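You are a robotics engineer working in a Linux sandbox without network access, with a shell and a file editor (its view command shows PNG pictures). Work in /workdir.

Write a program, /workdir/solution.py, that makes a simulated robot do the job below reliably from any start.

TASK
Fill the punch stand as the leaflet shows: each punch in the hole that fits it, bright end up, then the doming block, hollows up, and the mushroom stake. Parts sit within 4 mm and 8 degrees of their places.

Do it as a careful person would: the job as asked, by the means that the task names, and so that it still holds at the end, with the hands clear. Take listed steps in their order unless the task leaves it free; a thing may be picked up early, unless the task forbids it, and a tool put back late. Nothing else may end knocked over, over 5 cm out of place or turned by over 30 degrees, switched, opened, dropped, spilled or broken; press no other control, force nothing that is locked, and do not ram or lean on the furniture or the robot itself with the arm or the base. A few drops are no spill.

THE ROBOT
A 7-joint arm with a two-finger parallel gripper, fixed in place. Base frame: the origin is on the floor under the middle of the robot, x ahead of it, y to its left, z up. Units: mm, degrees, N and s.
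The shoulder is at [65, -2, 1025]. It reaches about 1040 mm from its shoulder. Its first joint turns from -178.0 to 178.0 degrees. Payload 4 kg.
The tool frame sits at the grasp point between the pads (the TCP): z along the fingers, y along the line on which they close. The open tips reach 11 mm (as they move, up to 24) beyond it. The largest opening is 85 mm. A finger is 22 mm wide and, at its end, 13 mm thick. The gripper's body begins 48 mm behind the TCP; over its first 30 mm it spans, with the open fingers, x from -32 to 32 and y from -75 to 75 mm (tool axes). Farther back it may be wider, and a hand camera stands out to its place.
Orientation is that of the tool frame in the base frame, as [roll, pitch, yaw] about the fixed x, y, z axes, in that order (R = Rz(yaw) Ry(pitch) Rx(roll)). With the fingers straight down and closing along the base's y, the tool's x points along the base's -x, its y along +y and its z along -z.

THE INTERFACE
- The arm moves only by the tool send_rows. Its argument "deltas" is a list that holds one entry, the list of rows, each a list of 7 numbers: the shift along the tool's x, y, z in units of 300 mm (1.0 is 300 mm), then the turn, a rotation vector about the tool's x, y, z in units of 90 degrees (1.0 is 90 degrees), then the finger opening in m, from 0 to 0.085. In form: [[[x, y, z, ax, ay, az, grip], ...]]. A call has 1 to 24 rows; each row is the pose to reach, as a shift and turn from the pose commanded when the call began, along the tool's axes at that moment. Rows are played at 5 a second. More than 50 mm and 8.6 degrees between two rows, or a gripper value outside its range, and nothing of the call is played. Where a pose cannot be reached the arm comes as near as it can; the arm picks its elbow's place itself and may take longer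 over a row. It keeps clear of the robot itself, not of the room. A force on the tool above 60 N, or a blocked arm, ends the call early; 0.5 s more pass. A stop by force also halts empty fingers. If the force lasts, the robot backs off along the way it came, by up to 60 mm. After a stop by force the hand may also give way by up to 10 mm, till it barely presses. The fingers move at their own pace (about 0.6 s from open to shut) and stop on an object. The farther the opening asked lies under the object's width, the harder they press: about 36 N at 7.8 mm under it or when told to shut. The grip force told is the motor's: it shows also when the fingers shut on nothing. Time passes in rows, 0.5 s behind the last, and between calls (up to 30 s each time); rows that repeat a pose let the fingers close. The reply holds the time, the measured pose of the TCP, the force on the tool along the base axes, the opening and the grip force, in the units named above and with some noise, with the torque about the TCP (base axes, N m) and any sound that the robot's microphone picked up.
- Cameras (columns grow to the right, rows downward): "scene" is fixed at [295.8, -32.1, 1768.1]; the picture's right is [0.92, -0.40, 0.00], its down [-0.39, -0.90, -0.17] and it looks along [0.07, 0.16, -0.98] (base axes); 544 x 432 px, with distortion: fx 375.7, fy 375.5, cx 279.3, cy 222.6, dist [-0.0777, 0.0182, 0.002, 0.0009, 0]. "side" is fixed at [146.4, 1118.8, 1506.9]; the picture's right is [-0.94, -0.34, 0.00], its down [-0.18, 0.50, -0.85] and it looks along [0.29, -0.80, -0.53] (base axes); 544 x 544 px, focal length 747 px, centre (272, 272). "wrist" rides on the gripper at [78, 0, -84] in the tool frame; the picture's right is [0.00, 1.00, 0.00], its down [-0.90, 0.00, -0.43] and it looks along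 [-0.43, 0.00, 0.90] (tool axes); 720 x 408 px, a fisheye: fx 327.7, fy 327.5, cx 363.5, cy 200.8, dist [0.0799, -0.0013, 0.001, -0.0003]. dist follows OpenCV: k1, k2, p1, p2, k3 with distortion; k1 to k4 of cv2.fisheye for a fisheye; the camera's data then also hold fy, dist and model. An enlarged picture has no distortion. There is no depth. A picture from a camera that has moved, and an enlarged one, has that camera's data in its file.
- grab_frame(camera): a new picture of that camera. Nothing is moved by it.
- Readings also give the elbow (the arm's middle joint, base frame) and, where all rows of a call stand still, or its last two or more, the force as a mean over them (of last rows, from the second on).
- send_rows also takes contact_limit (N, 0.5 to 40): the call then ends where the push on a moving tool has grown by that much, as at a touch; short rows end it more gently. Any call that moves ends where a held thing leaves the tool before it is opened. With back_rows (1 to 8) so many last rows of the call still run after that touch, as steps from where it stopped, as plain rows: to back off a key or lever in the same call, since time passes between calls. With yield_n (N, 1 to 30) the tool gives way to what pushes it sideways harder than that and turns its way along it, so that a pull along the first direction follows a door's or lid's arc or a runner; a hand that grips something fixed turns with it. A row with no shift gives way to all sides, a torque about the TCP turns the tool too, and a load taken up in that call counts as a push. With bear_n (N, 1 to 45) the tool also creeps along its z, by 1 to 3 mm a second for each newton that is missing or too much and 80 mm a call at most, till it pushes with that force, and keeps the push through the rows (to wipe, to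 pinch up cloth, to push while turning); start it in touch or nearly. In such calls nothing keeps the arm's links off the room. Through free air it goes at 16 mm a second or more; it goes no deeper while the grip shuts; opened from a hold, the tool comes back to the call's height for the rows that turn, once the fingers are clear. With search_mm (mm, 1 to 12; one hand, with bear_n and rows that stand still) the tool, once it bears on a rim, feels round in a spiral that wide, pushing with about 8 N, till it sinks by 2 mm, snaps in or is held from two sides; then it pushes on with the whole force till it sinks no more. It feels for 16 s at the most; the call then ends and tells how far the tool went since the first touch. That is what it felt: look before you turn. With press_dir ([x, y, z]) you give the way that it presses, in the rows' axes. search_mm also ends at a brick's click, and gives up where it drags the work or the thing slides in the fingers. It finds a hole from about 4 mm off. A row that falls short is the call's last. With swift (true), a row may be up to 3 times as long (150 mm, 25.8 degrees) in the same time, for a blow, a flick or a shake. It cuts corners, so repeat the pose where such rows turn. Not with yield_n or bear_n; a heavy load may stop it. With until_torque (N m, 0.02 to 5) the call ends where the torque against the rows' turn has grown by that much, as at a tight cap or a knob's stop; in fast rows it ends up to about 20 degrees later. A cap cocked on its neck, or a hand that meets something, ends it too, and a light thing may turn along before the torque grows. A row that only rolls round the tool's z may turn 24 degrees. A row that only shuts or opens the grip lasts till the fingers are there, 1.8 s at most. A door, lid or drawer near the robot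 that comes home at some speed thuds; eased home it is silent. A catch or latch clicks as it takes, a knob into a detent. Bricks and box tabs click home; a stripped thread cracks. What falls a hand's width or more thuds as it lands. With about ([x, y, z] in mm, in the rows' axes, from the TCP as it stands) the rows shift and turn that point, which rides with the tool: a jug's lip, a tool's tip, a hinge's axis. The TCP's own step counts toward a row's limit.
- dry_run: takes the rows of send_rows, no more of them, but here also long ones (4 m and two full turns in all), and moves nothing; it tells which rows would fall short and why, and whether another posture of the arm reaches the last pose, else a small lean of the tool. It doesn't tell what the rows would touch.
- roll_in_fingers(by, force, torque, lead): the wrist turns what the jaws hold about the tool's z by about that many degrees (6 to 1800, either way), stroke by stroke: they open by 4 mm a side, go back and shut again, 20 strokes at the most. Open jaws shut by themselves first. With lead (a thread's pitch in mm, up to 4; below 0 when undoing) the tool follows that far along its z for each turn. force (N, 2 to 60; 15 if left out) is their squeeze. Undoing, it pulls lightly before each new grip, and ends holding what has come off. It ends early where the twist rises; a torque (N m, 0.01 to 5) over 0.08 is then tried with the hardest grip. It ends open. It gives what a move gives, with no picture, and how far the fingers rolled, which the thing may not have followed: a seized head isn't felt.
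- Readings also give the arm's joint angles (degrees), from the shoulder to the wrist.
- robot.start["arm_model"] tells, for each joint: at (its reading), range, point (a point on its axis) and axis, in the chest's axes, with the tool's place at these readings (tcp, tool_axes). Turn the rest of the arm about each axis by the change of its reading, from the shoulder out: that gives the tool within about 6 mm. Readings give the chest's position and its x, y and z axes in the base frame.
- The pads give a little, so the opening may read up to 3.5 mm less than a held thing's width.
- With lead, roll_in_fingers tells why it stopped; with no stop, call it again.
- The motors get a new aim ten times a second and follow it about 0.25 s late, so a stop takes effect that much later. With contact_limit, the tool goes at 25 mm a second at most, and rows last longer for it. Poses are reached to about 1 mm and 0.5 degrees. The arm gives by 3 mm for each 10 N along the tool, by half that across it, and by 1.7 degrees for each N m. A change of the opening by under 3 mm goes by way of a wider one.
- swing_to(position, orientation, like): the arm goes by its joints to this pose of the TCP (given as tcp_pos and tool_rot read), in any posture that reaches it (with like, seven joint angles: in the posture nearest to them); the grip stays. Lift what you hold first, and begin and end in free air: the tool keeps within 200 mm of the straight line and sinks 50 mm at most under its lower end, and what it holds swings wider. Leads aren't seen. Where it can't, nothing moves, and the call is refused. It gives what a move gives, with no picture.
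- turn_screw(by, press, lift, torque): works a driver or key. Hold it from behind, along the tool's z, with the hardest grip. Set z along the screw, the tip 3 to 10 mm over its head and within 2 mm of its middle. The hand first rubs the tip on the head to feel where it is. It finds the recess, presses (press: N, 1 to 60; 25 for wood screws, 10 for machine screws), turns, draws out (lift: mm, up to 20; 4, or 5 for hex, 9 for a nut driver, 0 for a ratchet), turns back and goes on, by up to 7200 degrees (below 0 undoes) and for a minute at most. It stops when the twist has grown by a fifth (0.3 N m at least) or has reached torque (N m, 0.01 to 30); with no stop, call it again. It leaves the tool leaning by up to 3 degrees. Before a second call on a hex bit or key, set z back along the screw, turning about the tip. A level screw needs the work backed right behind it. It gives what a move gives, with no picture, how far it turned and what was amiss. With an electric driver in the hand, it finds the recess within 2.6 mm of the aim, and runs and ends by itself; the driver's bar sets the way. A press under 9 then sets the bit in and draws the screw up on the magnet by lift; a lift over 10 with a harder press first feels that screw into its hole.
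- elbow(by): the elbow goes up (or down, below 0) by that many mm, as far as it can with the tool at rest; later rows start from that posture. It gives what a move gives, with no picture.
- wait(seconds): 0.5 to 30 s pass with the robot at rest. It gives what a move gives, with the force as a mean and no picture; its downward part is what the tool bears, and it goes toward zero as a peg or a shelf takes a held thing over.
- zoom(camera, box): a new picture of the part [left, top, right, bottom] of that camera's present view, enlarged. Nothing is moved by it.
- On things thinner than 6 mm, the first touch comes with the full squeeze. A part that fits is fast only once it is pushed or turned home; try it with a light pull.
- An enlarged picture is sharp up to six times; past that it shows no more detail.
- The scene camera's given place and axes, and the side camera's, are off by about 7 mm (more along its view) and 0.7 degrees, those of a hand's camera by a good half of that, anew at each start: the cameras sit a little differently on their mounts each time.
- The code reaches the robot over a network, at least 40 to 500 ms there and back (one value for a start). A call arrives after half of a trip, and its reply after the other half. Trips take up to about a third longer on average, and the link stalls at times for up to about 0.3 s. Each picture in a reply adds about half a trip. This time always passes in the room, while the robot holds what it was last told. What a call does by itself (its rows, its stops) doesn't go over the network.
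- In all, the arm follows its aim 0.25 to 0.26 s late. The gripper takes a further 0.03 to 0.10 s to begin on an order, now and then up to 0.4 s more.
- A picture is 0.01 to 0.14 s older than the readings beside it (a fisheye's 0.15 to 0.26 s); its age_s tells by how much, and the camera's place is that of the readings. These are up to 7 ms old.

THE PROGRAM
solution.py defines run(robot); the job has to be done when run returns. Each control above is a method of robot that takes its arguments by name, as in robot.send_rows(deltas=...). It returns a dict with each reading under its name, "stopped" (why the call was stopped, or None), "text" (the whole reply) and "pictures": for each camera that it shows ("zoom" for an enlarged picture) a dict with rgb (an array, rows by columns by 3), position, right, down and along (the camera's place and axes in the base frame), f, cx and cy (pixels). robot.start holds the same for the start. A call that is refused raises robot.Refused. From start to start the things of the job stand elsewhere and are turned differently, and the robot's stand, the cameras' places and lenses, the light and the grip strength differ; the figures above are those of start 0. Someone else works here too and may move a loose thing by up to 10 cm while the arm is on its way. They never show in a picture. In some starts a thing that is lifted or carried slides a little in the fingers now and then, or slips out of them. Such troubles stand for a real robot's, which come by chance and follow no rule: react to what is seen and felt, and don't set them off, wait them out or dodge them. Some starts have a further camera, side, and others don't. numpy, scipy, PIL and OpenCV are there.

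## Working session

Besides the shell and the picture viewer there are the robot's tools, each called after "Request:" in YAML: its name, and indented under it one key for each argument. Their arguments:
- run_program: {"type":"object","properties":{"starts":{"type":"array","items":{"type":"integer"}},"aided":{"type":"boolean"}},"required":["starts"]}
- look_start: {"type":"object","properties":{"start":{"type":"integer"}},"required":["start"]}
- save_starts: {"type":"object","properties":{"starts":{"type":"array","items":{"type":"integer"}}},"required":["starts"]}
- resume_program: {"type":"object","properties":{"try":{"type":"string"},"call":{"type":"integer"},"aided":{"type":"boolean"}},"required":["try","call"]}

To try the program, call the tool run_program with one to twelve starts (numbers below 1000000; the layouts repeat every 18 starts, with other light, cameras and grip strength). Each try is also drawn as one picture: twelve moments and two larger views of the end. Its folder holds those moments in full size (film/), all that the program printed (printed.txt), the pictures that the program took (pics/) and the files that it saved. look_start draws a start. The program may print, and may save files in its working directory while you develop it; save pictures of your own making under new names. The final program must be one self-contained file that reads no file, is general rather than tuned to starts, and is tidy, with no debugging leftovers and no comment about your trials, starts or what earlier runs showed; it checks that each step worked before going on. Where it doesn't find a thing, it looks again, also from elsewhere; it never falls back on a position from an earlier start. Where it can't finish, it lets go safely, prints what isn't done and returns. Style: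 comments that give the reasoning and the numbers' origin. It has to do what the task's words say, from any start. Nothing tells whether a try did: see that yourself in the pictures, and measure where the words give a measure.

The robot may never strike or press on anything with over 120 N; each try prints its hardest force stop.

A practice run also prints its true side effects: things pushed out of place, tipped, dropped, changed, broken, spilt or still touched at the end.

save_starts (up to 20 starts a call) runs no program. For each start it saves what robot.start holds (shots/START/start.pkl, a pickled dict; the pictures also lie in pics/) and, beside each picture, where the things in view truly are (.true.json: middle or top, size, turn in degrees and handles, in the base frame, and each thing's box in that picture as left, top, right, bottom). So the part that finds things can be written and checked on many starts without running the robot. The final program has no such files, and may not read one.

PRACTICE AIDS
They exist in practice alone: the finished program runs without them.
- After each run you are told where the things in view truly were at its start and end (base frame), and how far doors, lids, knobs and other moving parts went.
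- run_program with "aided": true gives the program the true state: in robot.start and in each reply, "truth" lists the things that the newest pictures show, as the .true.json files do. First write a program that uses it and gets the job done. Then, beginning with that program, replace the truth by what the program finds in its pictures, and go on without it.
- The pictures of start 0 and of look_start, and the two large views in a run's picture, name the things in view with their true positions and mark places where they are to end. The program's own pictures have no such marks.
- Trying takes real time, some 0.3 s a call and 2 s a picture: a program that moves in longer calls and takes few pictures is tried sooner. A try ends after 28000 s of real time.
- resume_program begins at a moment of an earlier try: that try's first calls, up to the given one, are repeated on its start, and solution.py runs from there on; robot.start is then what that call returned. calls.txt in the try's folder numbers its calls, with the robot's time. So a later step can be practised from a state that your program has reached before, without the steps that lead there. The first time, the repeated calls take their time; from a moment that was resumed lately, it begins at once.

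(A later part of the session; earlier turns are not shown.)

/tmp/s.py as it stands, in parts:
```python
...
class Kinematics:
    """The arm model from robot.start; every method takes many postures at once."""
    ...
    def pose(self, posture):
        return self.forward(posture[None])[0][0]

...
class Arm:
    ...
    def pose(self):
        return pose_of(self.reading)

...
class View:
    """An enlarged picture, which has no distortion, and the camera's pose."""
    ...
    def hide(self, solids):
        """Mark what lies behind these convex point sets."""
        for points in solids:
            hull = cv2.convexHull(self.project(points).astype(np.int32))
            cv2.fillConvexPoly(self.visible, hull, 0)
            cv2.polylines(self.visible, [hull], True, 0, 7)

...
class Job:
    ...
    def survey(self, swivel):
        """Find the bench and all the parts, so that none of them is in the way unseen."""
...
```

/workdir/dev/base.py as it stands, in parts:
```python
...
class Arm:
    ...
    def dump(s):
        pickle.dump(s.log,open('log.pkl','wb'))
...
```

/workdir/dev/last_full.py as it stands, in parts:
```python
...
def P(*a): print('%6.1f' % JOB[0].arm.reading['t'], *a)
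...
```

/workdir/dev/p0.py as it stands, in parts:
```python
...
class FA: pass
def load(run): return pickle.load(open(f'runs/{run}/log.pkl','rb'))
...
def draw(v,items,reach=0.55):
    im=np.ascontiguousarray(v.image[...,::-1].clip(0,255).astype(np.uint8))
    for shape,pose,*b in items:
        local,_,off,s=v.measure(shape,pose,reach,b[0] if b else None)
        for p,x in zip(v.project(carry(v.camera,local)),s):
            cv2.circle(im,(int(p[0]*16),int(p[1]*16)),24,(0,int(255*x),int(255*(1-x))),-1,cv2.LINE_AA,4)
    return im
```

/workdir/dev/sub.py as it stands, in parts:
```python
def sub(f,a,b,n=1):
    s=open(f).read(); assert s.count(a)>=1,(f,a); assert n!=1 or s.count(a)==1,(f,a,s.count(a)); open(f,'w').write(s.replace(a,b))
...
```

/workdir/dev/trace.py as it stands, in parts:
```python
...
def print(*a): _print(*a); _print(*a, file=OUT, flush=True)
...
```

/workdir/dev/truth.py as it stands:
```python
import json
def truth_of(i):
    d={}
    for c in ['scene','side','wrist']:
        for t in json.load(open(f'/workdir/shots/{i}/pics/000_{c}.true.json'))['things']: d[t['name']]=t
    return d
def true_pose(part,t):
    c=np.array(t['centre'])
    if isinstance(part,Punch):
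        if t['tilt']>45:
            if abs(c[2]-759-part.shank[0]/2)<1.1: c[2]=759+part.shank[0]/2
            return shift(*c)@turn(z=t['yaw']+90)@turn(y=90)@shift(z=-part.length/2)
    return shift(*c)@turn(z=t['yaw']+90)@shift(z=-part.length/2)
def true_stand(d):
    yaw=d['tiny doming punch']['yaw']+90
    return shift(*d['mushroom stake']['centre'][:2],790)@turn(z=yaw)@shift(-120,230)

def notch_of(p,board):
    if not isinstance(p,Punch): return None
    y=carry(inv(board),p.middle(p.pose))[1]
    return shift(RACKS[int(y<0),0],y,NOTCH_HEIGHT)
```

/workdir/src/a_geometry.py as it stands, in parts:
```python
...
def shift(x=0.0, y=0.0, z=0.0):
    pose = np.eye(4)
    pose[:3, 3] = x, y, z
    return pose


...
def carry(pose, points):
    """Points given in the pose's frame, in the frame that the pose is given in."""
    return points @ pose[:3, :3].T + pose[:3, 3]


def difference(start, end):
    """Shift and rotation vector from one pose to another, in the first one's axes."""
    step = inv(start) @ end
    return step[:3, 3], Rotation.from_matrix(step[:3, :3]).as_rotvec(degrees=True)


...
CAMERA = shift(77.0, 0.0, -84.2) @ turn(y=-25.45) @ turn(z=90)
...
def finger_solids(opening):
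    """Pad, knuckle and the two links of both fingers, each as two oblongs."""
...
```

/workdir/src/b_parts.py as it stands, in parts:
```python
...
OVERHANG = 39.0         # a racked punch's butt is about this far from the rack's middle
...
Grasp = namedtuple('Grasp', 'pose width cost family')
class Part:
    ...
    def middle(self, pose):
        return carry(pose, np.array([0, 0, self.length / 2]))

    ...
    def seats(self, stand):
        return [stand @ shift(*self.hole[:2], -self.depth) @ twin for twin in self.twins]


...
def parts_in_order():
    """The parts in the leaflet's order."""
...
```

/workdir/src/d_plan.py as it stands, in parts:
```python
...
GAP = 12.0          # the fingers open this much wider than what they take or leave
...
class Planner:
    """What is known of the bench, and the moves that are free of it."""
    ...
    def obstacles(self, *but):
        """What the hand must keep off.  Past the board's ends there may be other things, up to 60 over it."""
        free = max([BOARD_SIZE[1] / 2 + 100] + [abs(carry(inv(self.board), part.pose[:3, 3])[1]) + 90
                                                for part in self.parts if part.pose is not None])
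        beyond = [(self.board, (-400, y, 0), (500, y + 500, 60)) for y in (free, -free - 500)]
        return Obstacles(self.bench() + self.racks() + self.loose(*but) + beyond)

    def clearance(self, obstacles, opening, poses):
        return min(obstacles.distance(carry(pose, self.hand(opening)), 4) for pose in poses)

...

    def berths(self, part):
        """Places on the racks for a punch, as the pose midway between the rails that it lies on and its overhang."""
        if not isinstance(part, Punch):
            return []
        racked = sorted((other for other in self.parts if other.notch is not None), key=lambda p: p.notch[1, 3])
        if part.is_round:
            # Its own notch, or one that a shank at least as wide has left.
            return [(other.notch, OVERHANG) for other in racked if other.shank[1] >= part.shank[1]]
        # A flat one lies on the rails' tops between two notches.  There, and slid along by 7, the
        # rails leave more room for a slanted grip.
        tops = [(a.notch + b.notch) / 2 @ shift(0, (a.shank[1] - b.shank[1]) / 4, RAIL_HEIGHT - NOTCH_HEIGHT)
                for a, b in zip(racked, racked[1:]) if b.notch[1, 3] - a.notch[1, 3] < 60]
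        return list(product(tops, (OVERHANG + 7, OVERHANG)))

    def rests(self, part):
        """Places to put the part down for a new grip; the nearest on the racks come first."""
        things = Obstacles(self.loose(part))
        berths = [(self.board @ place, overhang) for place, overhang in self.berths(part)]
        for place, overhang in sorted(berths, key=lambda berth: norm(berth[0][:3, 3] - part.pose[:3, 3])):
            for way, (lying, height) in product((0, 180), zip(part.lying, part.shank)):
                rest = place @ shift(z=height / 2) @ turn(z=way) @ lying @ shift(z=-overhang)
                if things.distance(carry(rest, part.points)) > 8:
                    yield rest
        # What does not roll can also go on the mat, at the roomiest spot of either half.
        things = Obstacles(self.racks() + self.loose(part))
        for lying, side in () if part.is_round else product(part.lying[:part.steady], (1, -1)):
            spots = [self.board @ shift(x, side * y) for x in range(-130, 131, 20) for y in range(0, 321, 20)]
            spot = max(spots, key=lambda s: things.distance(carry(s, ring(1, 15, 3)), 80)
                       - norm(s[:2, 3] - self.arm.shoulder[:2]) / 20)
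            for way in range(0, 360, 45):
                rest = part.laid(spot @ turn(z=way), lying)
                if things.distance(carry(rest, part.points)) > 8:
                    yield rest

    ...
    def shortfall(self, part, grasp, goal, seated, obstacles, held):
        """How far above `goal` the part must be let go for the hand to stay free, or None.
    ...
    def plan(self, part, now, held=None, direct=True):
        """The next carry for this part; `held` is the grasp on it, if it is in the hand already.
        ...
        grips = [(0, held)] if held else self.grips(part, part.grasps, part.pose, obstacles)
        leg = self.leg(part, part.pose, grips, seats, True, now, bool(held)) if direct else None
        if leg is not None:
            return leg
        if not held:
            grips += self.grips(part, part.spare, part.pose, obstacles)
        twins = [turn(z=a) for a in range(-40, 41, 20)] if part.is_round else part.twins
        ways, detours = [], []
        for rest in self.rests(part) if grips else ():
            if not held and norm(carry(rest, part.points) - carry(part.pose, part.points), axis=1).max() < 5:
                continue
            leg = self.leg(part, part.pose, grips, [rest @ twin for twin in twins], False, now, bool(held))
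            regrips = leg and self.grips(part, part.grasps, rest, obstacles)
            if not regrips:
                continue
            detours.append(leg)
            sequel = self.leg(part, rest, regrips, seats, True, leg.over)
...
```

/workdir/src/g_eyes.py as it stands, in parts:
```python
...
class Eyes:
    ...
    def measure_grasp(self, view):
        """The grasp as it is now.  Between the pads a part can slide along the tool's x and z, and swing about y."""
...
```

```bash
cd /workdir && cat src/c_arm.py; sed -n 1,80p src/f_sight.py; ls shots | head -30; cat dev/k9.py; cat dev/p0.py
```

```text
# ---------------------------------------------------------------- the arm

def pose_of(reading):
    pose = shift(*reading['tcp_pos'])
    pose[:3, :3] = Rotation.from_euler('xyz', reading['tool_rot'], degrees=True).as_matrix()
    return pose


class Kinematics:
    """The arm model from robot.start; every method takes many postures at once."""
    LEVER = 300.0   # mm that count like one radian: the length from the wrist to the TCP

    def __init__(self, start):
        model = start['arm_model']
        chest = np.array(start['chest axes'], float)
        self.at = np.array(model['at'], float)
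        self.low, self.high = np.array(model['range'], float).T
        self.axes = np.array(model['axis'], float) @ chest
        self.axes /= norm(self.axes, axis=1)[:, None]
        self.points = np.array(model['point'], float) @ chest + start['chest position']
        self.tool = pose_of(start)
        self.shoulder = self.points[1]
        self.cross = np.array([np.cross(np.eye(3), axis) for axis in self.axes])
        # Starting points for the solver: elbow up, the wrist any way.
        self.seeds = np.random.default_rng(0).uniform([-50, 10, -80, 30, -170, -100, -170],
                                                      [50, 70, 80, 130, 170, 100, 170], (40, 7))

    def forward(self, postures):
        """Tool poses, and each joint's place and axis."""
        angles = np.radians(postures - self.at)[:, :, None, None]
        turns = np.eye(3) + np.sin(angles) * self.cross + (1 - np.cos(angles)) * (self.cross @ self.cross)
        rotation, offset = np.tile(np.eye(3), (len(postures), 1, 1)), np.zeros((len(postures), 3))
        places, axes = [], []
        for i, point in enumerate(self.points):
            places.append(rotation @ point + offset)
            axes.append(rotation @ self.axes[i])
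            rotation = rotation @ turns[:, i]
            offset = places[-1] - rotation @ point
        poses = np.tile(np.eye(4), (len(postures), 1, 1))
        poses[:, :3, :3], poses[:, :3, 3] = rotation, offset
        return poses @ self.tool, np.stack(places, 1), np.stack(axes, 1)

    def pose(self, posture):
        return self.forward(posture[None])[0][0]

    def solve(self, postures, goals, place_only=False, rounds=25):
        """Damped least squares toward the goal poses: the postures, and how far each still is off."""
        postures = np.array(postures, float)
        size = 3 if place_only else 6
        for _ in range(rounds):
            poses, places, axes = self.forward(postures)
            twist = Rotation.from_matrix(goals[..., :3, :3] @ poses[:, :3, :3].transpose(0, 2, 1)).as_rotvec()
            error = np.c_[goals[..., :3, 3] - poses[:, :3, 3], self.LEVER * twist][:, :size]
            if np.abs(error).max() < 0.05:
                break
            jacobian = np.concatenate([np.cross(axes, poses[:, None, :3, 3] - places), self.LEVER * axes], 2)
            jacobian = jacobian[:, :, :size]
            square = jacobian.transpose(0, 2, 1) @ jacobian + 15.0 ** 2 * np.eye(size)
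            step = np.degrees(jacobian @ np.linalg.solve(square, error[:, :, None]))[:, :, 0]
            postures += step / np.maximum(1, np.abs(step).max(1, keepdims=True) / 30)
            if place_only:
                postures = np.clip(postures, self.low + 4, self.high - 4)
        return postures, norm(error, axis=1)

    def strain(self, postures):
        """A cost for being near a joint's limit, a straight elbow or wrist, or an odd posture."""
        margin = np.minimum(postures - self.low, self.high - postures)
        elbow = self.forward(postures)[1][:, 3] - self.shoulder
        cost = (np.maximum(0, 1 - margin / 20) ** 2).sum(1) * 4 + (postures[:, 2] / 90) ** 2
        cost += 3 * np.maximum(0, 1 - np.abs(postures[:, 5]) / 20) ** 2
        cost += 3 * np.maximum(0, 1 - postures[:, 3] / 35) ** 2
        # The elbow stays high, and ahead of the camera mast on the robot's stand.
        allowed = (margin.min(1) > 4) & (postures[:, 3] > 12) & (elbow[:, 2] > 60) & (elbow[:, 0] > -30)
        return np.where(allowed, cost, np.inf)

    def within_reach(self, pose):
        """Quick test on the wrist's distance from the shoulder, which the elbow's range limits."""
        return 240 < norm(carry(pose, WRIST) - self.shoulder) < 740

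    def postures(self, poses, near=None):
        """Postures at poses[0] from which straight moves through the others are possible.

        Gives the postures at the first and at the last pose, and their strains.
        """
        if not all(self.within_reach(pose) for pose in poses):
            return np.empty((0, 7)), np.empty((0, 7)), np.empty(0)
        seeds = self.seeds + [heading(carry(poses[0], WRIST) - self.shoulder), 0, 0, 0, 0, 0, 0]
        first, off = self.solve(seeds if near is None else np.vstack([seeds, near]), poses[0])
        first = (first + 180) % 360 - 180
        strain = np.where(off < 1, self.strain(first), np.inf)
        last = first
        for pose in poses[1:]:
            before = last
            last, off = self.solve(before, pose, rounds=10)
            smooth = (off < 1) & (np.abs(last - before).max(1) < 30)
            strain = np.maximum(strain, np.where(smooth, self.strain(last), np.inf))
        good = np.isfinite(strain)
        return first[good], last[good], strain[good]


# ---------------------------------------------------------------- pictures

# A fitted pose.  `quality` is the mean strength, 0 to 1, of the edges found on the shape's
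# lines; `score` adds them up, so that of two shapes the one that explains more edges wins;
# `support` is the sum of the strengths in the view that has least of them, `ends` their sum on
# the lines across the shape's length; `count` is the number of points in sight.
Match = namedtuple('Match', 'score quality support ends count pose mount')


class View:
    """An enlarged picture, which has no distortion, and the camera's pose."""

    def __init__(self, picture, mount=np.eye(4)):
        self.told = shift(*picture['position'])
        self.told[:3, :3] = Rotation.from_matrix(np.c_[picture['right'], picture['down'], picture['along']]).as_matrix()
        self.camera = self.told @ mount
        self.focal, self.centre = picture['f'], np.array([picture['cx'], picture['cy']])
        self.image = cv2.GaussianBlur(picture['rgb'].astype(np.float32), (0, 0), 0.8)
        self.visible = np.pad(np.ones(np.subtract(self.image.shape[:2], 8), np.float32), 4)
        # Ratios of colours hardly change between light and shade.
        red, green, blue = cv2.split(np.log(cv2.GaussianBlur(self.image, (0, 0), 1.2) + 8))
        self.redness, self.yellowness = red - green, green - blue

    def hide(self, solids):
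        """Mark what lies behind these convex point sets."""
        for points in solids:
            hull = cv2.convexHull(self.project(points).astype(np.int32))
            cv2.fillConvexPoly(self.visible, hull, 0)
            cv2.polylines(self.visible, [hull], True, 0, 7)

    def project(self, points):
        local = (points - self.camera[:3, 3]) @ self.camera[:3, :3]
        return self.centre + self.focal * local[..., :2] / np.maximum(local[..., 2:], 10)

    def sample(self, image, pixels):
        """The image's values at an array of rows of pixels; 0 outside it."""
        return cv2.remap(image, pixels.astype(np.float32), None, cv2.INTER_LINEAR)

    def sees(self, points):
        return self.sample(self.visible, self.project(points)[None])[0] > 0.5

    def contour(self, shape, pose, spacing=1.5):
        """Points of the shape's outline and marks that show here, and their normals in the picture."""
        hulls, points, normals = [], [np.empty((0, 3))], [np.empty((0, 2))]
        for solid in shape.solids:
            pixels = self.project(carry(pose, solid))
            order = cv2.convexHull(pixels.astype(np.float32), returnPoints=False)[:, 0]
            sides = np.roll(pixels[order], -1, 0) - pixels[order]
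            lengths = np.maximum(norm(sides, axis=1), 1e-6)
            hulls.append((solid[order], pixels[order], lengths, sides[:, ::-1] * [1, -1] / lengths[:, None]))
        step = spacing * self.focal / norm(pose[:3, 3] - self.camera[:3, 3])
        for hull in hulls:
            corners, _, lengths, outward = hull
            ends = np.cumsum(lengths)
            places = np.arange(step / 2, min(ends[-1], 500 * step), step)
            i = np.searchsorted(ends, places)
            back = ((ends[i] - places) / lengths[i])[:, None]
            along = back * corners[i] + (1 - back) * np.roll(corners, -1, 0)[i]
            beyond = self.project(carry(pose, along)) + 1.5 * outward[i]
            free = np.ones(len(i), bool)
            for other in hulls:
                if other is not hull:
                    free &= (beyond @ other[3].T - (other[1] * other[3]).sum(1)).max(1) > 0
            points.append(along[free])
            normals.append(outward[i][free])
        for line, facing in shape.marks:
            ray = self.camera[:3, 3] - carry(pose, line[0])
            if ray @ pose[:3, :3] @ facing > 0.2 * norm(ray):
                tangents = np.gradient(self.project(carry(pose, line)), axis=0)
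                points.append(line)
                normals.append(tangents[:, ::-1] * [1, -1] / np.maximum(norm(tangents, axis=1), 1e-6)[:, None])
        return np.vstack(points), np.vstack(normals)

    def edges(self, pixels, normals, reach):
        """How many pixels along each normal the best edge within `reach` lies, and its strength."""
        steps = np.arange(-np.ceil(reach) - 2, np.ceil(reach) + 2.1, 0.5)
        across = pixels[:, None] + steps[:, None] * normals[:, None]
        tangents = normals[:, None, ::-1] * [1, -1]
        profiles = sum(self.sample(self.image, across + k * tangents) for k in (-2, 0, 2)) / 3
        change = gaussian_filter1d(profiles, 1.6, axis=1, order=1)
0
1
10
1011
11
12
13
14
15
16
17
18
2
21
3
32
39
4
5
5004
6
7
8
828319
9
# normal layouts with noise: which legs does planning choose?  usage: k9.py SRC from to
import pickle,time,sys
for f in 'a_geometry b_parts c_arm d_plan'.split(): exec(open(f'{sys.argv[1]}/{f}.py').read())
exec(open('dev/truth.py').read())
np.set_printoptions(precision=0,suppress=True,linewidth=170)
for seed in range(int(sys.argv[2]),int(sys.argv[3])):
    R=np.random.default_rng(seed); i=seed%18
    st=pickle.load(open(f'shots/{i}/start.pkl','rb')); K=Kinematics(st); d=truth_of(i)
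    parts=parts_in_order(); P=Planner(K,parts); P.stand=true_stand(d); P.board=P.stand@shift(25,0,-45)
    def noisy(p,pose): return p.upright(pose@shift(z=p.length/2)@shift(*R.normal(0,.4,3))@turn(*R.normal(0,.4,3))@shift(z=-p.length/2))
    for p in parts: p.pose=true_pose(p,d[p.name]); p.notch=notch_of(p,P.board); p.sure=True; p.pose=noisy(p,p.pose)
    now=np.array(st['joint angles']); line=[]; t=time.time()
    for p in parts:
        out=[]
        for n in range(6):
            try: leg=P.plan(p,now)
            except Setback as e: out.append('FAIL'); break
            out.append('%.1f'%leg.grasp.cost+('s%d'%leg.short if leg.short else '')); now=leg.over
            if leg.seated: break
            p.pose=noisy(p,leg.goal)
        p.pose=p.seats(P.stand)[0]; line.append('>'.join(out))
    print('%2d'%i,*['%-10s'%x for x in line],'%.0fs'%(time.time()-t),flush=True)
import pickle,time,sys,json,glob
for f in sorted(glob.glob('src/[a-h]_*.py')): exec(compile(open(f).read(),f,'exec'))
exec(open('dev/truth.py').read())
sys.path.insert(0,'dev'); from mont import mont
np.set_printoptions(precision=1,suppress=True,linewidth=170)
class FA: pass
def load(run): return pickle.load(open(f'runs/{run}/log.pkl','rb'))
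def view_of(e):
    p=dict(e['pic']); p['rgb']=cv2.imdecode(p['png'],1); v=View(p,e['mount'])
    v.hide(carry(e['tool'],np.vstack(s)) for s in finger_solids(e['width']))
    v.target,v.radius=e['target'],e['radius']
    return v
def state(e,start=0):
    st=pickle.load(open(f'shots/{start%18}/start.pkl','rb'))
    parts=parts_in_order(); P=Planner(Kinematics(st),parts); P.stand,P.board=e['stand'],e['board']
    for p,a,b,c in zip(parts,e['poses'],e['sure'],e['notches']): p.pose,p.sure,p.notch=a,b,c
    arm=FA(); arm.pose=e['tool']; arm.width=e['width']; arm.posture=e['posture']; arm.part=None
    if e['k']!='': arm.part=parts[e['k']]; arm.grasp=Grasp(*e['grasp'])
    E=Eyes(arm,P); E.mount,E.plain=e['mount'],e['plain']
    return parts,P,E
def draw(v,items,reach=0.55):
    im=np.ascontiguousarray(v.image[...,::-1].clip(0,255).astype(np.uint8))
    for shape,pose,*b in items:
        local,_,off,s=v.measure(shape,pose,reach,b[0] if b else None)
        for p,x in zip(v.project(carry(v.camera,local)),s):
            cv2.circle(im,(int(p[0]*16),int(p[1]*16)),24,(0,int(255*x),int(255*(1-x))),-1,cv2.LINE_AA,4)
    return im
```

```bash
cd /workdir && export OMP_NUM_THREADS=1 OPENBLAS_NUM_THREADS=1 && cat > dev/r17.py <<'E'
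exec(open('dev/p0.py').read())
D='runs/035_start840017/pics/'
def pic(n):
    p=json.load(open(D+'%03d_zoom.json'%n)); p['rgb']=cv2.imread(D+'%03d_zoom.png'%n)[...,::-1].copy(); return p
st=pickle.load(open('shots/11/start.pkl','rb'))
class R: start=st
job=Job(R()); P,E=job.planner,job.eyes; parts=job.parts
arm=FA(); arm.robot=R(); arm.part=None; arm.width=85; job.arm=E.arm=arm
queue=[5,13,23,28,33,38,43,48,52,59,63,66,70,76]
def view(n,target,radius,width):
    v=View(pic(n),E.mount); arm.pose=v.told@inv(CAMERA); arm.width=width
    v.hide(carry(arm.pose,np.vstack(s)) for s in finger_solids(width)); v.target,v.radius=target,radius; return v
E.look=lambda target,radius,*a,**k: view(queue.pop(0),target,radius,85)
E.picture=lambda cam,box: pic(1)
job.survey(0)
print('left',queue,'mount',*difference(np.eye(4),E.mount))
for p in parts: print(p.name,carry(inv(P.board),p.middle(p.pose)),P.board[:3,:3].T@p.pose[:3,2],p.sure,None if p.notch is None else p.notch[:3,3])
for p in parts[:2]: p.pose=p.seats(P.stand)[0]
m=parts[2]; now=np.array(st['joint angles'],float)
leg=P.plan(m,now); print(leg.grasp.family,leg.grasp.cost,leg.seated,leg.short,'goal',carry(inv(P.board),leg.goal[:3,3]),'source',carry(inv(P.board),m.pose[:3,3]))
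print('pick board',carry(inv(P.board),(m.pose@leg.grasp.pose)[:3,3]),'place board',carry(inv(P.board),(leg.goal@leg.grasp.pose)[:3,3]))
v=view(150,m.middle(m.pose),62,28); print('picture 150: tool board',carry(inv(P.board),arm.pose[:3,3]))
v=view(165,m.middle(m.pose),75,15); print('picture 165: tool board',carry(inv(P.board),arm.pose[:3,3]))
arm.part=m; arm.grasp=leg.grasp; m.pose=arm.pose@inv(leg.grasp.pose)
g=E.measure_grasp(v); print('grasp change',*difference(leg.grasp.pose,g.pose))
m.pose=arm.pose@inv(g.pose); ob=P.obstacles(m)
print('short',P.shortfall(m,g,leg.goal,False,ob,True))
for s in range(0,14,2): print(s, round(P.clearance(ob,g.width+GAP,[shift(z=s)@leg.goal@g.pose]),2), round(P.clearance(ob,g.width+GAP,[shift(z=s)@leg.goal@leg.grasp.pose]),2))
pickle.dump((P.board,P.stand,[(p.pose,p.notch) for p in parts],tuple(g),tuple(leg.grasp),leg.goal,leg.over),open('/tmp/r17.pkl','wb'))
try: print(P.plan(m,leg.over,g,False))
except Setback as e: print(e)
cv2.imwrite('/tmp/m.png',draw(v,[(m,m.pose)]))
E
time python3 dev/r17.py
```

```text
left [] mount [-2.6  2.1 -7.4] [-0.1  0.3  0.2]
tiny doming punch [-48.1 182.1  18.6] [ 1. -0. -0.] True [-54.2 182.1  14. ]
small doming punch [ -64.  -328.2   19.9] [-1.  0. -0.] True [ -55.9 -328.2   14. ]
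medium doming punch [-43.4 326.2  21.2] [ 1. -0.  0.] True [-54.2 326.2  14. ]
big doming punch [ -63.3 -232.6   23.2] [-1.  0.  0.] True [ -55.9 -232.6   14. ]
narrow liner [-56.5 279.8  17.7] [-1. -0.  0.] True [-54.2 279.8  14. ]
wide liner [ -50.2 -182.5   19.8] [ 1. -0.  0.] True [ -55.9 -182.5   14. ]
slim planisher [ -52.9 -278.8   16.9] [ 1. -0.  0.] True [ -55.9 -278.8   14. ]
broad planisher [-49.1 231.   18.6] [ 1. -0. -0.] True [-54.2 231.   14. ]
doming block [ 49.7 192.2  12.5] [ 0. -0.  1.] True None
mushroom stake [  94.6 -230.5   45.7] [-0.  0.  1.] True None
(0, 90, False, 26) 0.26666666666666666 False 0.0 goal [-15.2 326.2  22. ] source [-89.4 326.4  21.1]
pick board [-52.4 326.2  29.7] place board [-52.2 326.2  30.5]
picture 150: tool board [-52.9 326.1  89.7]
picture 165: tool board [-52.2 326.6  54.3]
grasp change [-1.6  0.3 -0.2] [ 0.1  0.7 -0. ]
short 0.0
0 0.64 2.1
2 0.64 2.1
4 0.67 2.1
6 0.7 2.1
8 0.7 2.1
10 0.74 2.1
12 1.26 2.31
Leg(grasp=Grasp(pose=array([[-0. ,  0. ,  1. , -8.6],
       [ 0. , -1. ,  0. , -0.3],
       [ 1. ,  0. ,  0. , 35.4],
       [ 0. ,  0. ,  0. ,  1. ]]), width=16, cost=0.26666666666666666, family=(0, 90, False, 26)), goal=array([[ -0. ,   0. ,  -1. , 485.4],
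       [ -0. ,  -1. ,  -0. , 577.8],
       [ -1. ,   0. ,   0. , 766.9],
       [  0. ,   0. ,   0. ,   1. ]]), seated=False, short=np.float64(0.0), before=array([ 57.6,  68. ,   6.4,  35.5,  -6.1,  76.7, 126.4]), over=array([ 57.2,  68.8,   6.2,  33.7,  -6.4,  78.2, 126.6]), cost=np.float64(0.07875803701444753))
real	1m28.317s
user	1m28.008s
sys	0m0.244s
```

```bash
cd /workdir && export OMP_NUM_THREADS=1 OPENBLAS_NUM_THREADS=1 && cat dev/sub.py && python3 - <<'E'
p='src/d_plan.py'; s=open(p).read()
a="""            # Its own notch, or one that a shank at least as wide has left.
            return [(other.notch, OVERHANG) for other in racked if other.shank[1] >= part.shank[1]]
"""
b="""            # Its own notch, or one that a shank at least as wide has left.  Between the rails the fingers have
            # only 4 to spare on either side, so a punch that has slid in them is laid down shifted.
            notches = [other.notch for other in racked if other.shank[1] >= part.shank[1]]
            return list(product(notches, (OVERHANG, OVERHANG + 3, OVERHANG - 3)))
"""
assert s.count(a)==1; open(p,'w').write(s.replace(a,b))
E
cat > dev/r18.py <<'E'
import pickle,sys,time
for f in 'a_geometry b_parts c_arm d_plan'.split(): exec(open(f'{sys.argv[1]}/{f}.py').read())
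st=pickle.load(open('shots/11/start.pkl','rb')); parts=parts_in_order(); P=Planner(Kinematics(st),parts)
P.board,P.stand,ps,g,g0,goal,over=pickle.load(open('/tmp/r17.pkl','rb'))
for p,(a,b) in zip(parts,ps): p.pose,p.notch,p.sure=a,b,True
m=parts[2]; tool=P.arm.pose(over); out=[]
for x in (-12,-10,-8,-6,-5,-4,-3,-2,0,2,4,6,7,8,9,10,12):
    g=Grasp(*g0); g=g._replace(pose=g.pose@shift(x)); m.pose=tool@inv(g.pose); t=time.time()
    try: leg=P.plan(m,over,g,False); out.append('%d:ok(%.0f,s%d,%.0fs)'%(x,carry(inv(P.board),leg.goal[:3,3])[0]+54.2,leg.short,time.time()-t))
    except Setback: out.append('%d:FAIL'%x)
print(sys.argv[1],*out)
E
python3 dev/r18.py bak/src_g & python3 dev/r18.py src; wait
```

```text
def sub(f,a,b,n=1):
    s=open(f).read(); assert s.count(a)>=1,(f,a); assert n!=1 or s.count(a)==1,(f,a,s.count(a)); open(f,'w').write(s.replace(a,b))
A,B,C,D,M,F,G,H=['src/'+n+'.py' for n in 'a_geometry b_parts c_arm d_plan e_motion f_sight g_eyes h_job'.split()]
bak/src_g -12:FAIL -10:FAIL -8:FAIL -6:FAIL -5:FAIL -4:FAIL -3:FAIL -2:ok(39,s0,1s) 0:ok(39,s0,1s) 2:ok(39,s0,1s) 4:ok(39,s0,1s) 6:ok(39,s0,1s) 7:FAIL 8:FAIL 9:FAIL 10:FAIL 12:FAIL
src -12:FAIL -10:FAIL -8:FAIL -6:FAIL -5:ok(36,s0,1s) -4:ok(36,s0,1s) -3:ok(36,s0,1s) -2:ok(39,s0,1s) 0:ok(39,s0,1s) 2:ok(39,s0,1s) 4:ok(39,s0,1s) 6:ok(39,s0,1s) 7:ok(42,s0,1s) 8:ok(42,s0,1s) 9:ok(42,s0,0s) 10:FAIL 12:FAIL
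```

```bash
cd /workdir && export OMP_NUM_THREADS=1 OPENBLAS_NUM_THREADS=1 && python3 - <<'E'
exec(open('dev/sub.py').read())
sub(D,"""            # Its own notch, or one that a shank at least as wide has left.  Between the rails the fingers have
            # only 4 to spare on either side, so a punch that has slid in them is laid down shifted.
            notches = [other.notch for other in racked if other.shank[1] >= part.shank[1]]
            return list(product(notches, (OVERHANG, OVERHANG + 3, OVERHANG - 3)))
""","""            # Its own notch, or one that a shank at least as wide has left.
            notches = [other.notch for other in racked if other.shank[1] >= part.shank[1]]
            # Between the rails the fingers have only 4 to spare on either side, so a punch that has slid
            # in them may have to be laid down shifted.  Up to 6, its shank still lies on both rails.
            return list(product(notches, OVERHANG + np.array([0, 3, -3, 6, -6] if held else [0])))
""")
sub(D,"def berths(self, part):","def berths(self, part, held):")
sub(D,"def rests(self, part):","def rests(self, part, held):")
sub(D,"in self.berths(part)]","in self.berths(part, held)]")
sub(D,"for rest in self.rests(part) if grips else ():","for rest in self.rests(part, held) if grips else ():")
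E
grep -n "rests(\|berths(" src/*.py; python3 dev/r18.py src; diff -r bak/src_g src
```

```text
src/d_plan.py:184:    def berths(self, part, held):
src/d_plan.py:201:    def rests(self, part, held):
src/d_plan.py:204:        berths = [(self.board @ place, overhang) for place, overhang in self.berths(part, held)]
src/d_plan.py:311:        for rest in self.rests(part, held) if grips else ():
src -12:FAIL -10:FAIL -8:ok(33,s0,1s) -6:ok(33,s0,1s) -5:ok(36,s0,1s) -4:ok(36,s0,1s) -3:ok(36,s0,1s) -2:ok(39,s0,1s) 0:ok(39,s0,1s) 2:ok(39,s0,1s) 4:ok(39,s0,1s) 6:ok(39,s0,1s) 7:ok(42,s0,0s) 8:ok(42,s0,0s) 9:ok(42,s0,0s) 10:ok(45,s0,0s) 12:ok(45,s0,0s)
diff -r bak/src_g/d_plan.py src/d_plan.py
184c184
<     def berths(self, part):
---
>     def berths(self, part, held):
191c191,194
<             return [(other.notch, OVERHANG) for other in racked if other.shank[1] >= part.shank[1]]
---
>             notches = [other.notch for other in racked if other.shank[1] >= part.shank[1]]
>             # Between the rails the fingers have only 4 to spare on either side, so a punch that has slid
>             # in them may have to be laid down shifted.  Up to 6, its shank still lies on both rails.
>             return list(product(notches, OVERHANG + np.array([0, 3, -3, 6, -6] if held else [0])))
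198c201
<     def rests(self, part):
---
>     def rests(self, part, held):
201c204
<         berths = [(self.board @ place, overhang) for place, overhang in self.berths(part)]
---
>         berths = [(self.board @ place, overhang) for place, overhang in self.berths(part, held)]
308c311
<         for rest in self.rests(part) if grips else ():
---
>         for rest in self.rests(part, held) if grips else ():
```

```bash
cd /workdir && sed -n 80,185p src/f_sight.py
```

```text
        change = gaussian_filter1d(profiles, 1.6, axis=1, order=1)
        # Colour counts double: dark steel is no brighter than the mat, and highlights are false edges in grey.
        slope = 2 * norm(2 * change - change.mean(2, keepdims=True), axis=2)
        # A step counts against the brightness around it; grain and wood figure stay near 0.02.
        contrast = slope / (profiles.mean(2) + 50)
        peaks = (slope >= np.roll(slope, 1, 1)) & (slope > np.roll(slope, -1, 1)) & (np.abs(steps) <= reach)
        strength = peaks * contrast ** 2 / (contrast ** 2 + 0.035 ** 2)
        best = np.clip((strength * contrast ** 0.25 * np.exp(-(steps / reach) ** 2 / 2)).argmax(1), 1, len(steps) - 2)
        rows = np.arange(len(best))
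        left, middle, right = (slope[rows, best + k] for k in (-1, 0, 1))
        finer = 0.25 * (left - right) / np.minimum(left - 2 * middle + right, -1e-6)
        return steps[best] + np.clip(finer, -0.5, 0.5), strength[rows, best]

    def measure(self, shape, pose, reach, screens):
        """For each visible point of the contour: the point, the direction in which it would have to move,
        both in the camera's frame, how many mm its edge lies that way, and the edge's strength."""
        points, normals = self.contour(shape, pose)
        points = carry(pose, points)
        keep = self.sees(points) if len(points) else np.zeros(0, bool)
        if screens is not None and keep.any():
            keep &= ~screens.hides(points, self.camera[:3, 3])
        if not keep.any():
            return np.empty((0, 3)), np.empty((0, 3)), np.empty(0), np.empty(0)
        points, normals = points[keep], normals[keep]
        local = carry(inv(self.camera), points)
        scale = np.maximum(local[:, 2], 10) / self.focal
        offset, strength = self.edges(self.project(points), normals, np.clip(reach / np.median(scale), 1.5, 60))
        return local, np.c_[normals, -(normals * local[:, :2]).sum(1) / local[:, 2]], offset * scale, strength

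    def from_above(self, image, middle, extent, cell):
        """The image as a map of the level plane through `middle`; x grows with the column, y with the row."""
        ticks = np.arange(-extent, extent, cell)
        places = middle + np.stack([*np.meshgrid(ticks, ticks), np.zeros((len(ticks), len(ticks)))], 2)
        return self.sample(image * self.visible, self.project(places)), places


def fit(shape, pose, views, reach, leeway, screens=None, frame=None, calibrate=False):
    """Move the shape onto the edges in the views, which are sought ever nearer, from `reach` mm down.

    `leeway` is how far it is likely to be off, along and about the axes of `frame`.  `screens`
    are the obstacles that may hide some of it.  With `calibrate`, the camera's mount is fitted too.
    """
    frame = pose @ shift(z=shape.length / 2) if frame is None else frame
    start, change, mount = inv(frame) @ pose, np.zeros(12), np.eye(4)
    prior = 1 / np.square([*leeway, *np.array([5, 5, 5, 0.7, 0.7, 0.7]) * (1 if calibrate else 1e-5)])
    for radius in np.geomspace(reach, 0.7, int(np.log(reach) * 2) + 4):
        rows, offsets, strengths = [], [], []
        for view in views:
            local, push, offset, strength = view.measure(shape, pose, radius, screens)
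            to_frame = inv(frame) @ view.camera
            way = push @ to_frame[:3, :3].T
            rows.append(np.c_[way, np.radians(np.cross(carry(to_frame, local) - change[:3], way)),
                              -push, -np.radians(np.cross(local, push))])
            offsets.append(offset)
            strengths.append(strength)
        rows, offsets, strengths = (np.concatenate(v) for v in (rows, offsets, strengths))
        step = np.zeros(12)
        for scale in radius * np.array([1, 0.5, 0.3, 0.3]):
            # Neighbouring points share their errors, so each counts as good to 0.7 mm only.
            weights = strengths / (1 + ((offsets - rows @ step) / scale) ** 2) / 0.7 ** 2
            weighted = rows.T * weights
            step = np.linalg.solve(weighted @ rows + np.diag(prior), weighted @ offsets - prior * change)
        change += step
        pose = frame @ shift(*change[:3]) @ turn(*change[3:6]) @ start
        if calibrate:
            mount = shift(*change[6:9]) @ turn(*change[9:])
            for view in views:
                view.camera = view.told @ mount
    found = [view.measure(shape, pose, 0.55, screens) for view in views]
    strengths = np.concatenate([one[3] for one in found])
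    # Edges across a flat punch count threefold: its long ones would also match a rail, or itself end for end.
    ways = np.vstack([one[1] @ view.camera[:3, :3].T for one, view in zip(found, views)])
    across = (ways @ pose[:3, 2] / norm(ways, axis=1)) ** 2
    weights = 1 + 2 * isinstance(shape, FlatPunch) * across
    quality = weights @ strengths / max(weights.sum(), 30)
    support = min(one[3].sum() for one in found)
    return Match(weights @ (strengths - 0.4), quality, support, across @ strengths, len(strengths), pose, mount)


def matches(chart, places, outlines, border, count, spread=6):
    """Where, and how turned, convex outlines best cover high values of the chart, with low ones on a border round them.

    Gives up to `count` of (contrast, place, turns); the turns are those that fit about equally well.
    """
    cell = places[0, 1, 0] - places[0, 0, 0]
    half = int((max(norm(o[:, :2], axis=1).max() for o in outlines) + border) / cell) + 2
    angles, scores = np.arange(0, 360, spread), []
    for angle in angles:
        inside = np.zeros((2 * half + 1, 2 * half + 1), np.uint8)
        for outline in outlines:
            corners = (carry(turn(z=angle), outline)[:, :2] / cell + half) * 16
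            cv2.fillConvexPoly(inside, cv2.convexHull(corners.astype(np.int32)), 1, shift=4)
        around = (cv2.distanceTransform(1 - inside, cv2.DIST_L2, 3) < border / cell) & (inside == 0)
        kernel = inside / inside.sum() - around / around.sum()
        scores.append(cv2.filter2D(chart, -1, kernel.astype(np.float32), borderType=cv2.BORDER_CONSTANT))
    scores, found = np.array(scores), []
    best = scores.max(0)
    for _ in range(count):
        at = np.unravel_index(best.argmax(), best.shape)
        by_angle = scores[:, at[0], at[1]]
        quarters = (by_angle.argmax() + np.arange(4) * len(angles) // 4) % len(angles)
        found.append((best[at], places[at], angles[quarters[by_angle[quarters] >= min(best[at] * 0.7, best[at])]]))
        best[norm(places - places[at], axis=2) < 4 * border] = -1
    return found
```

```bash
cd /workdir && cat src/*.py > solution.py && cp solution.py bak/final_f.py && rm -rf bak/src_h && cp -r src bak/src_h && python3 -m py_compile solution.py && (python3 -m pyflakes solution.py 2>/dev/null; true) && awk 'length>120' solution.py | wc -l && md5sum solution.py
```

```text
0
8f2a8c33940664d407d5dddb8eda9502  solution.py
```

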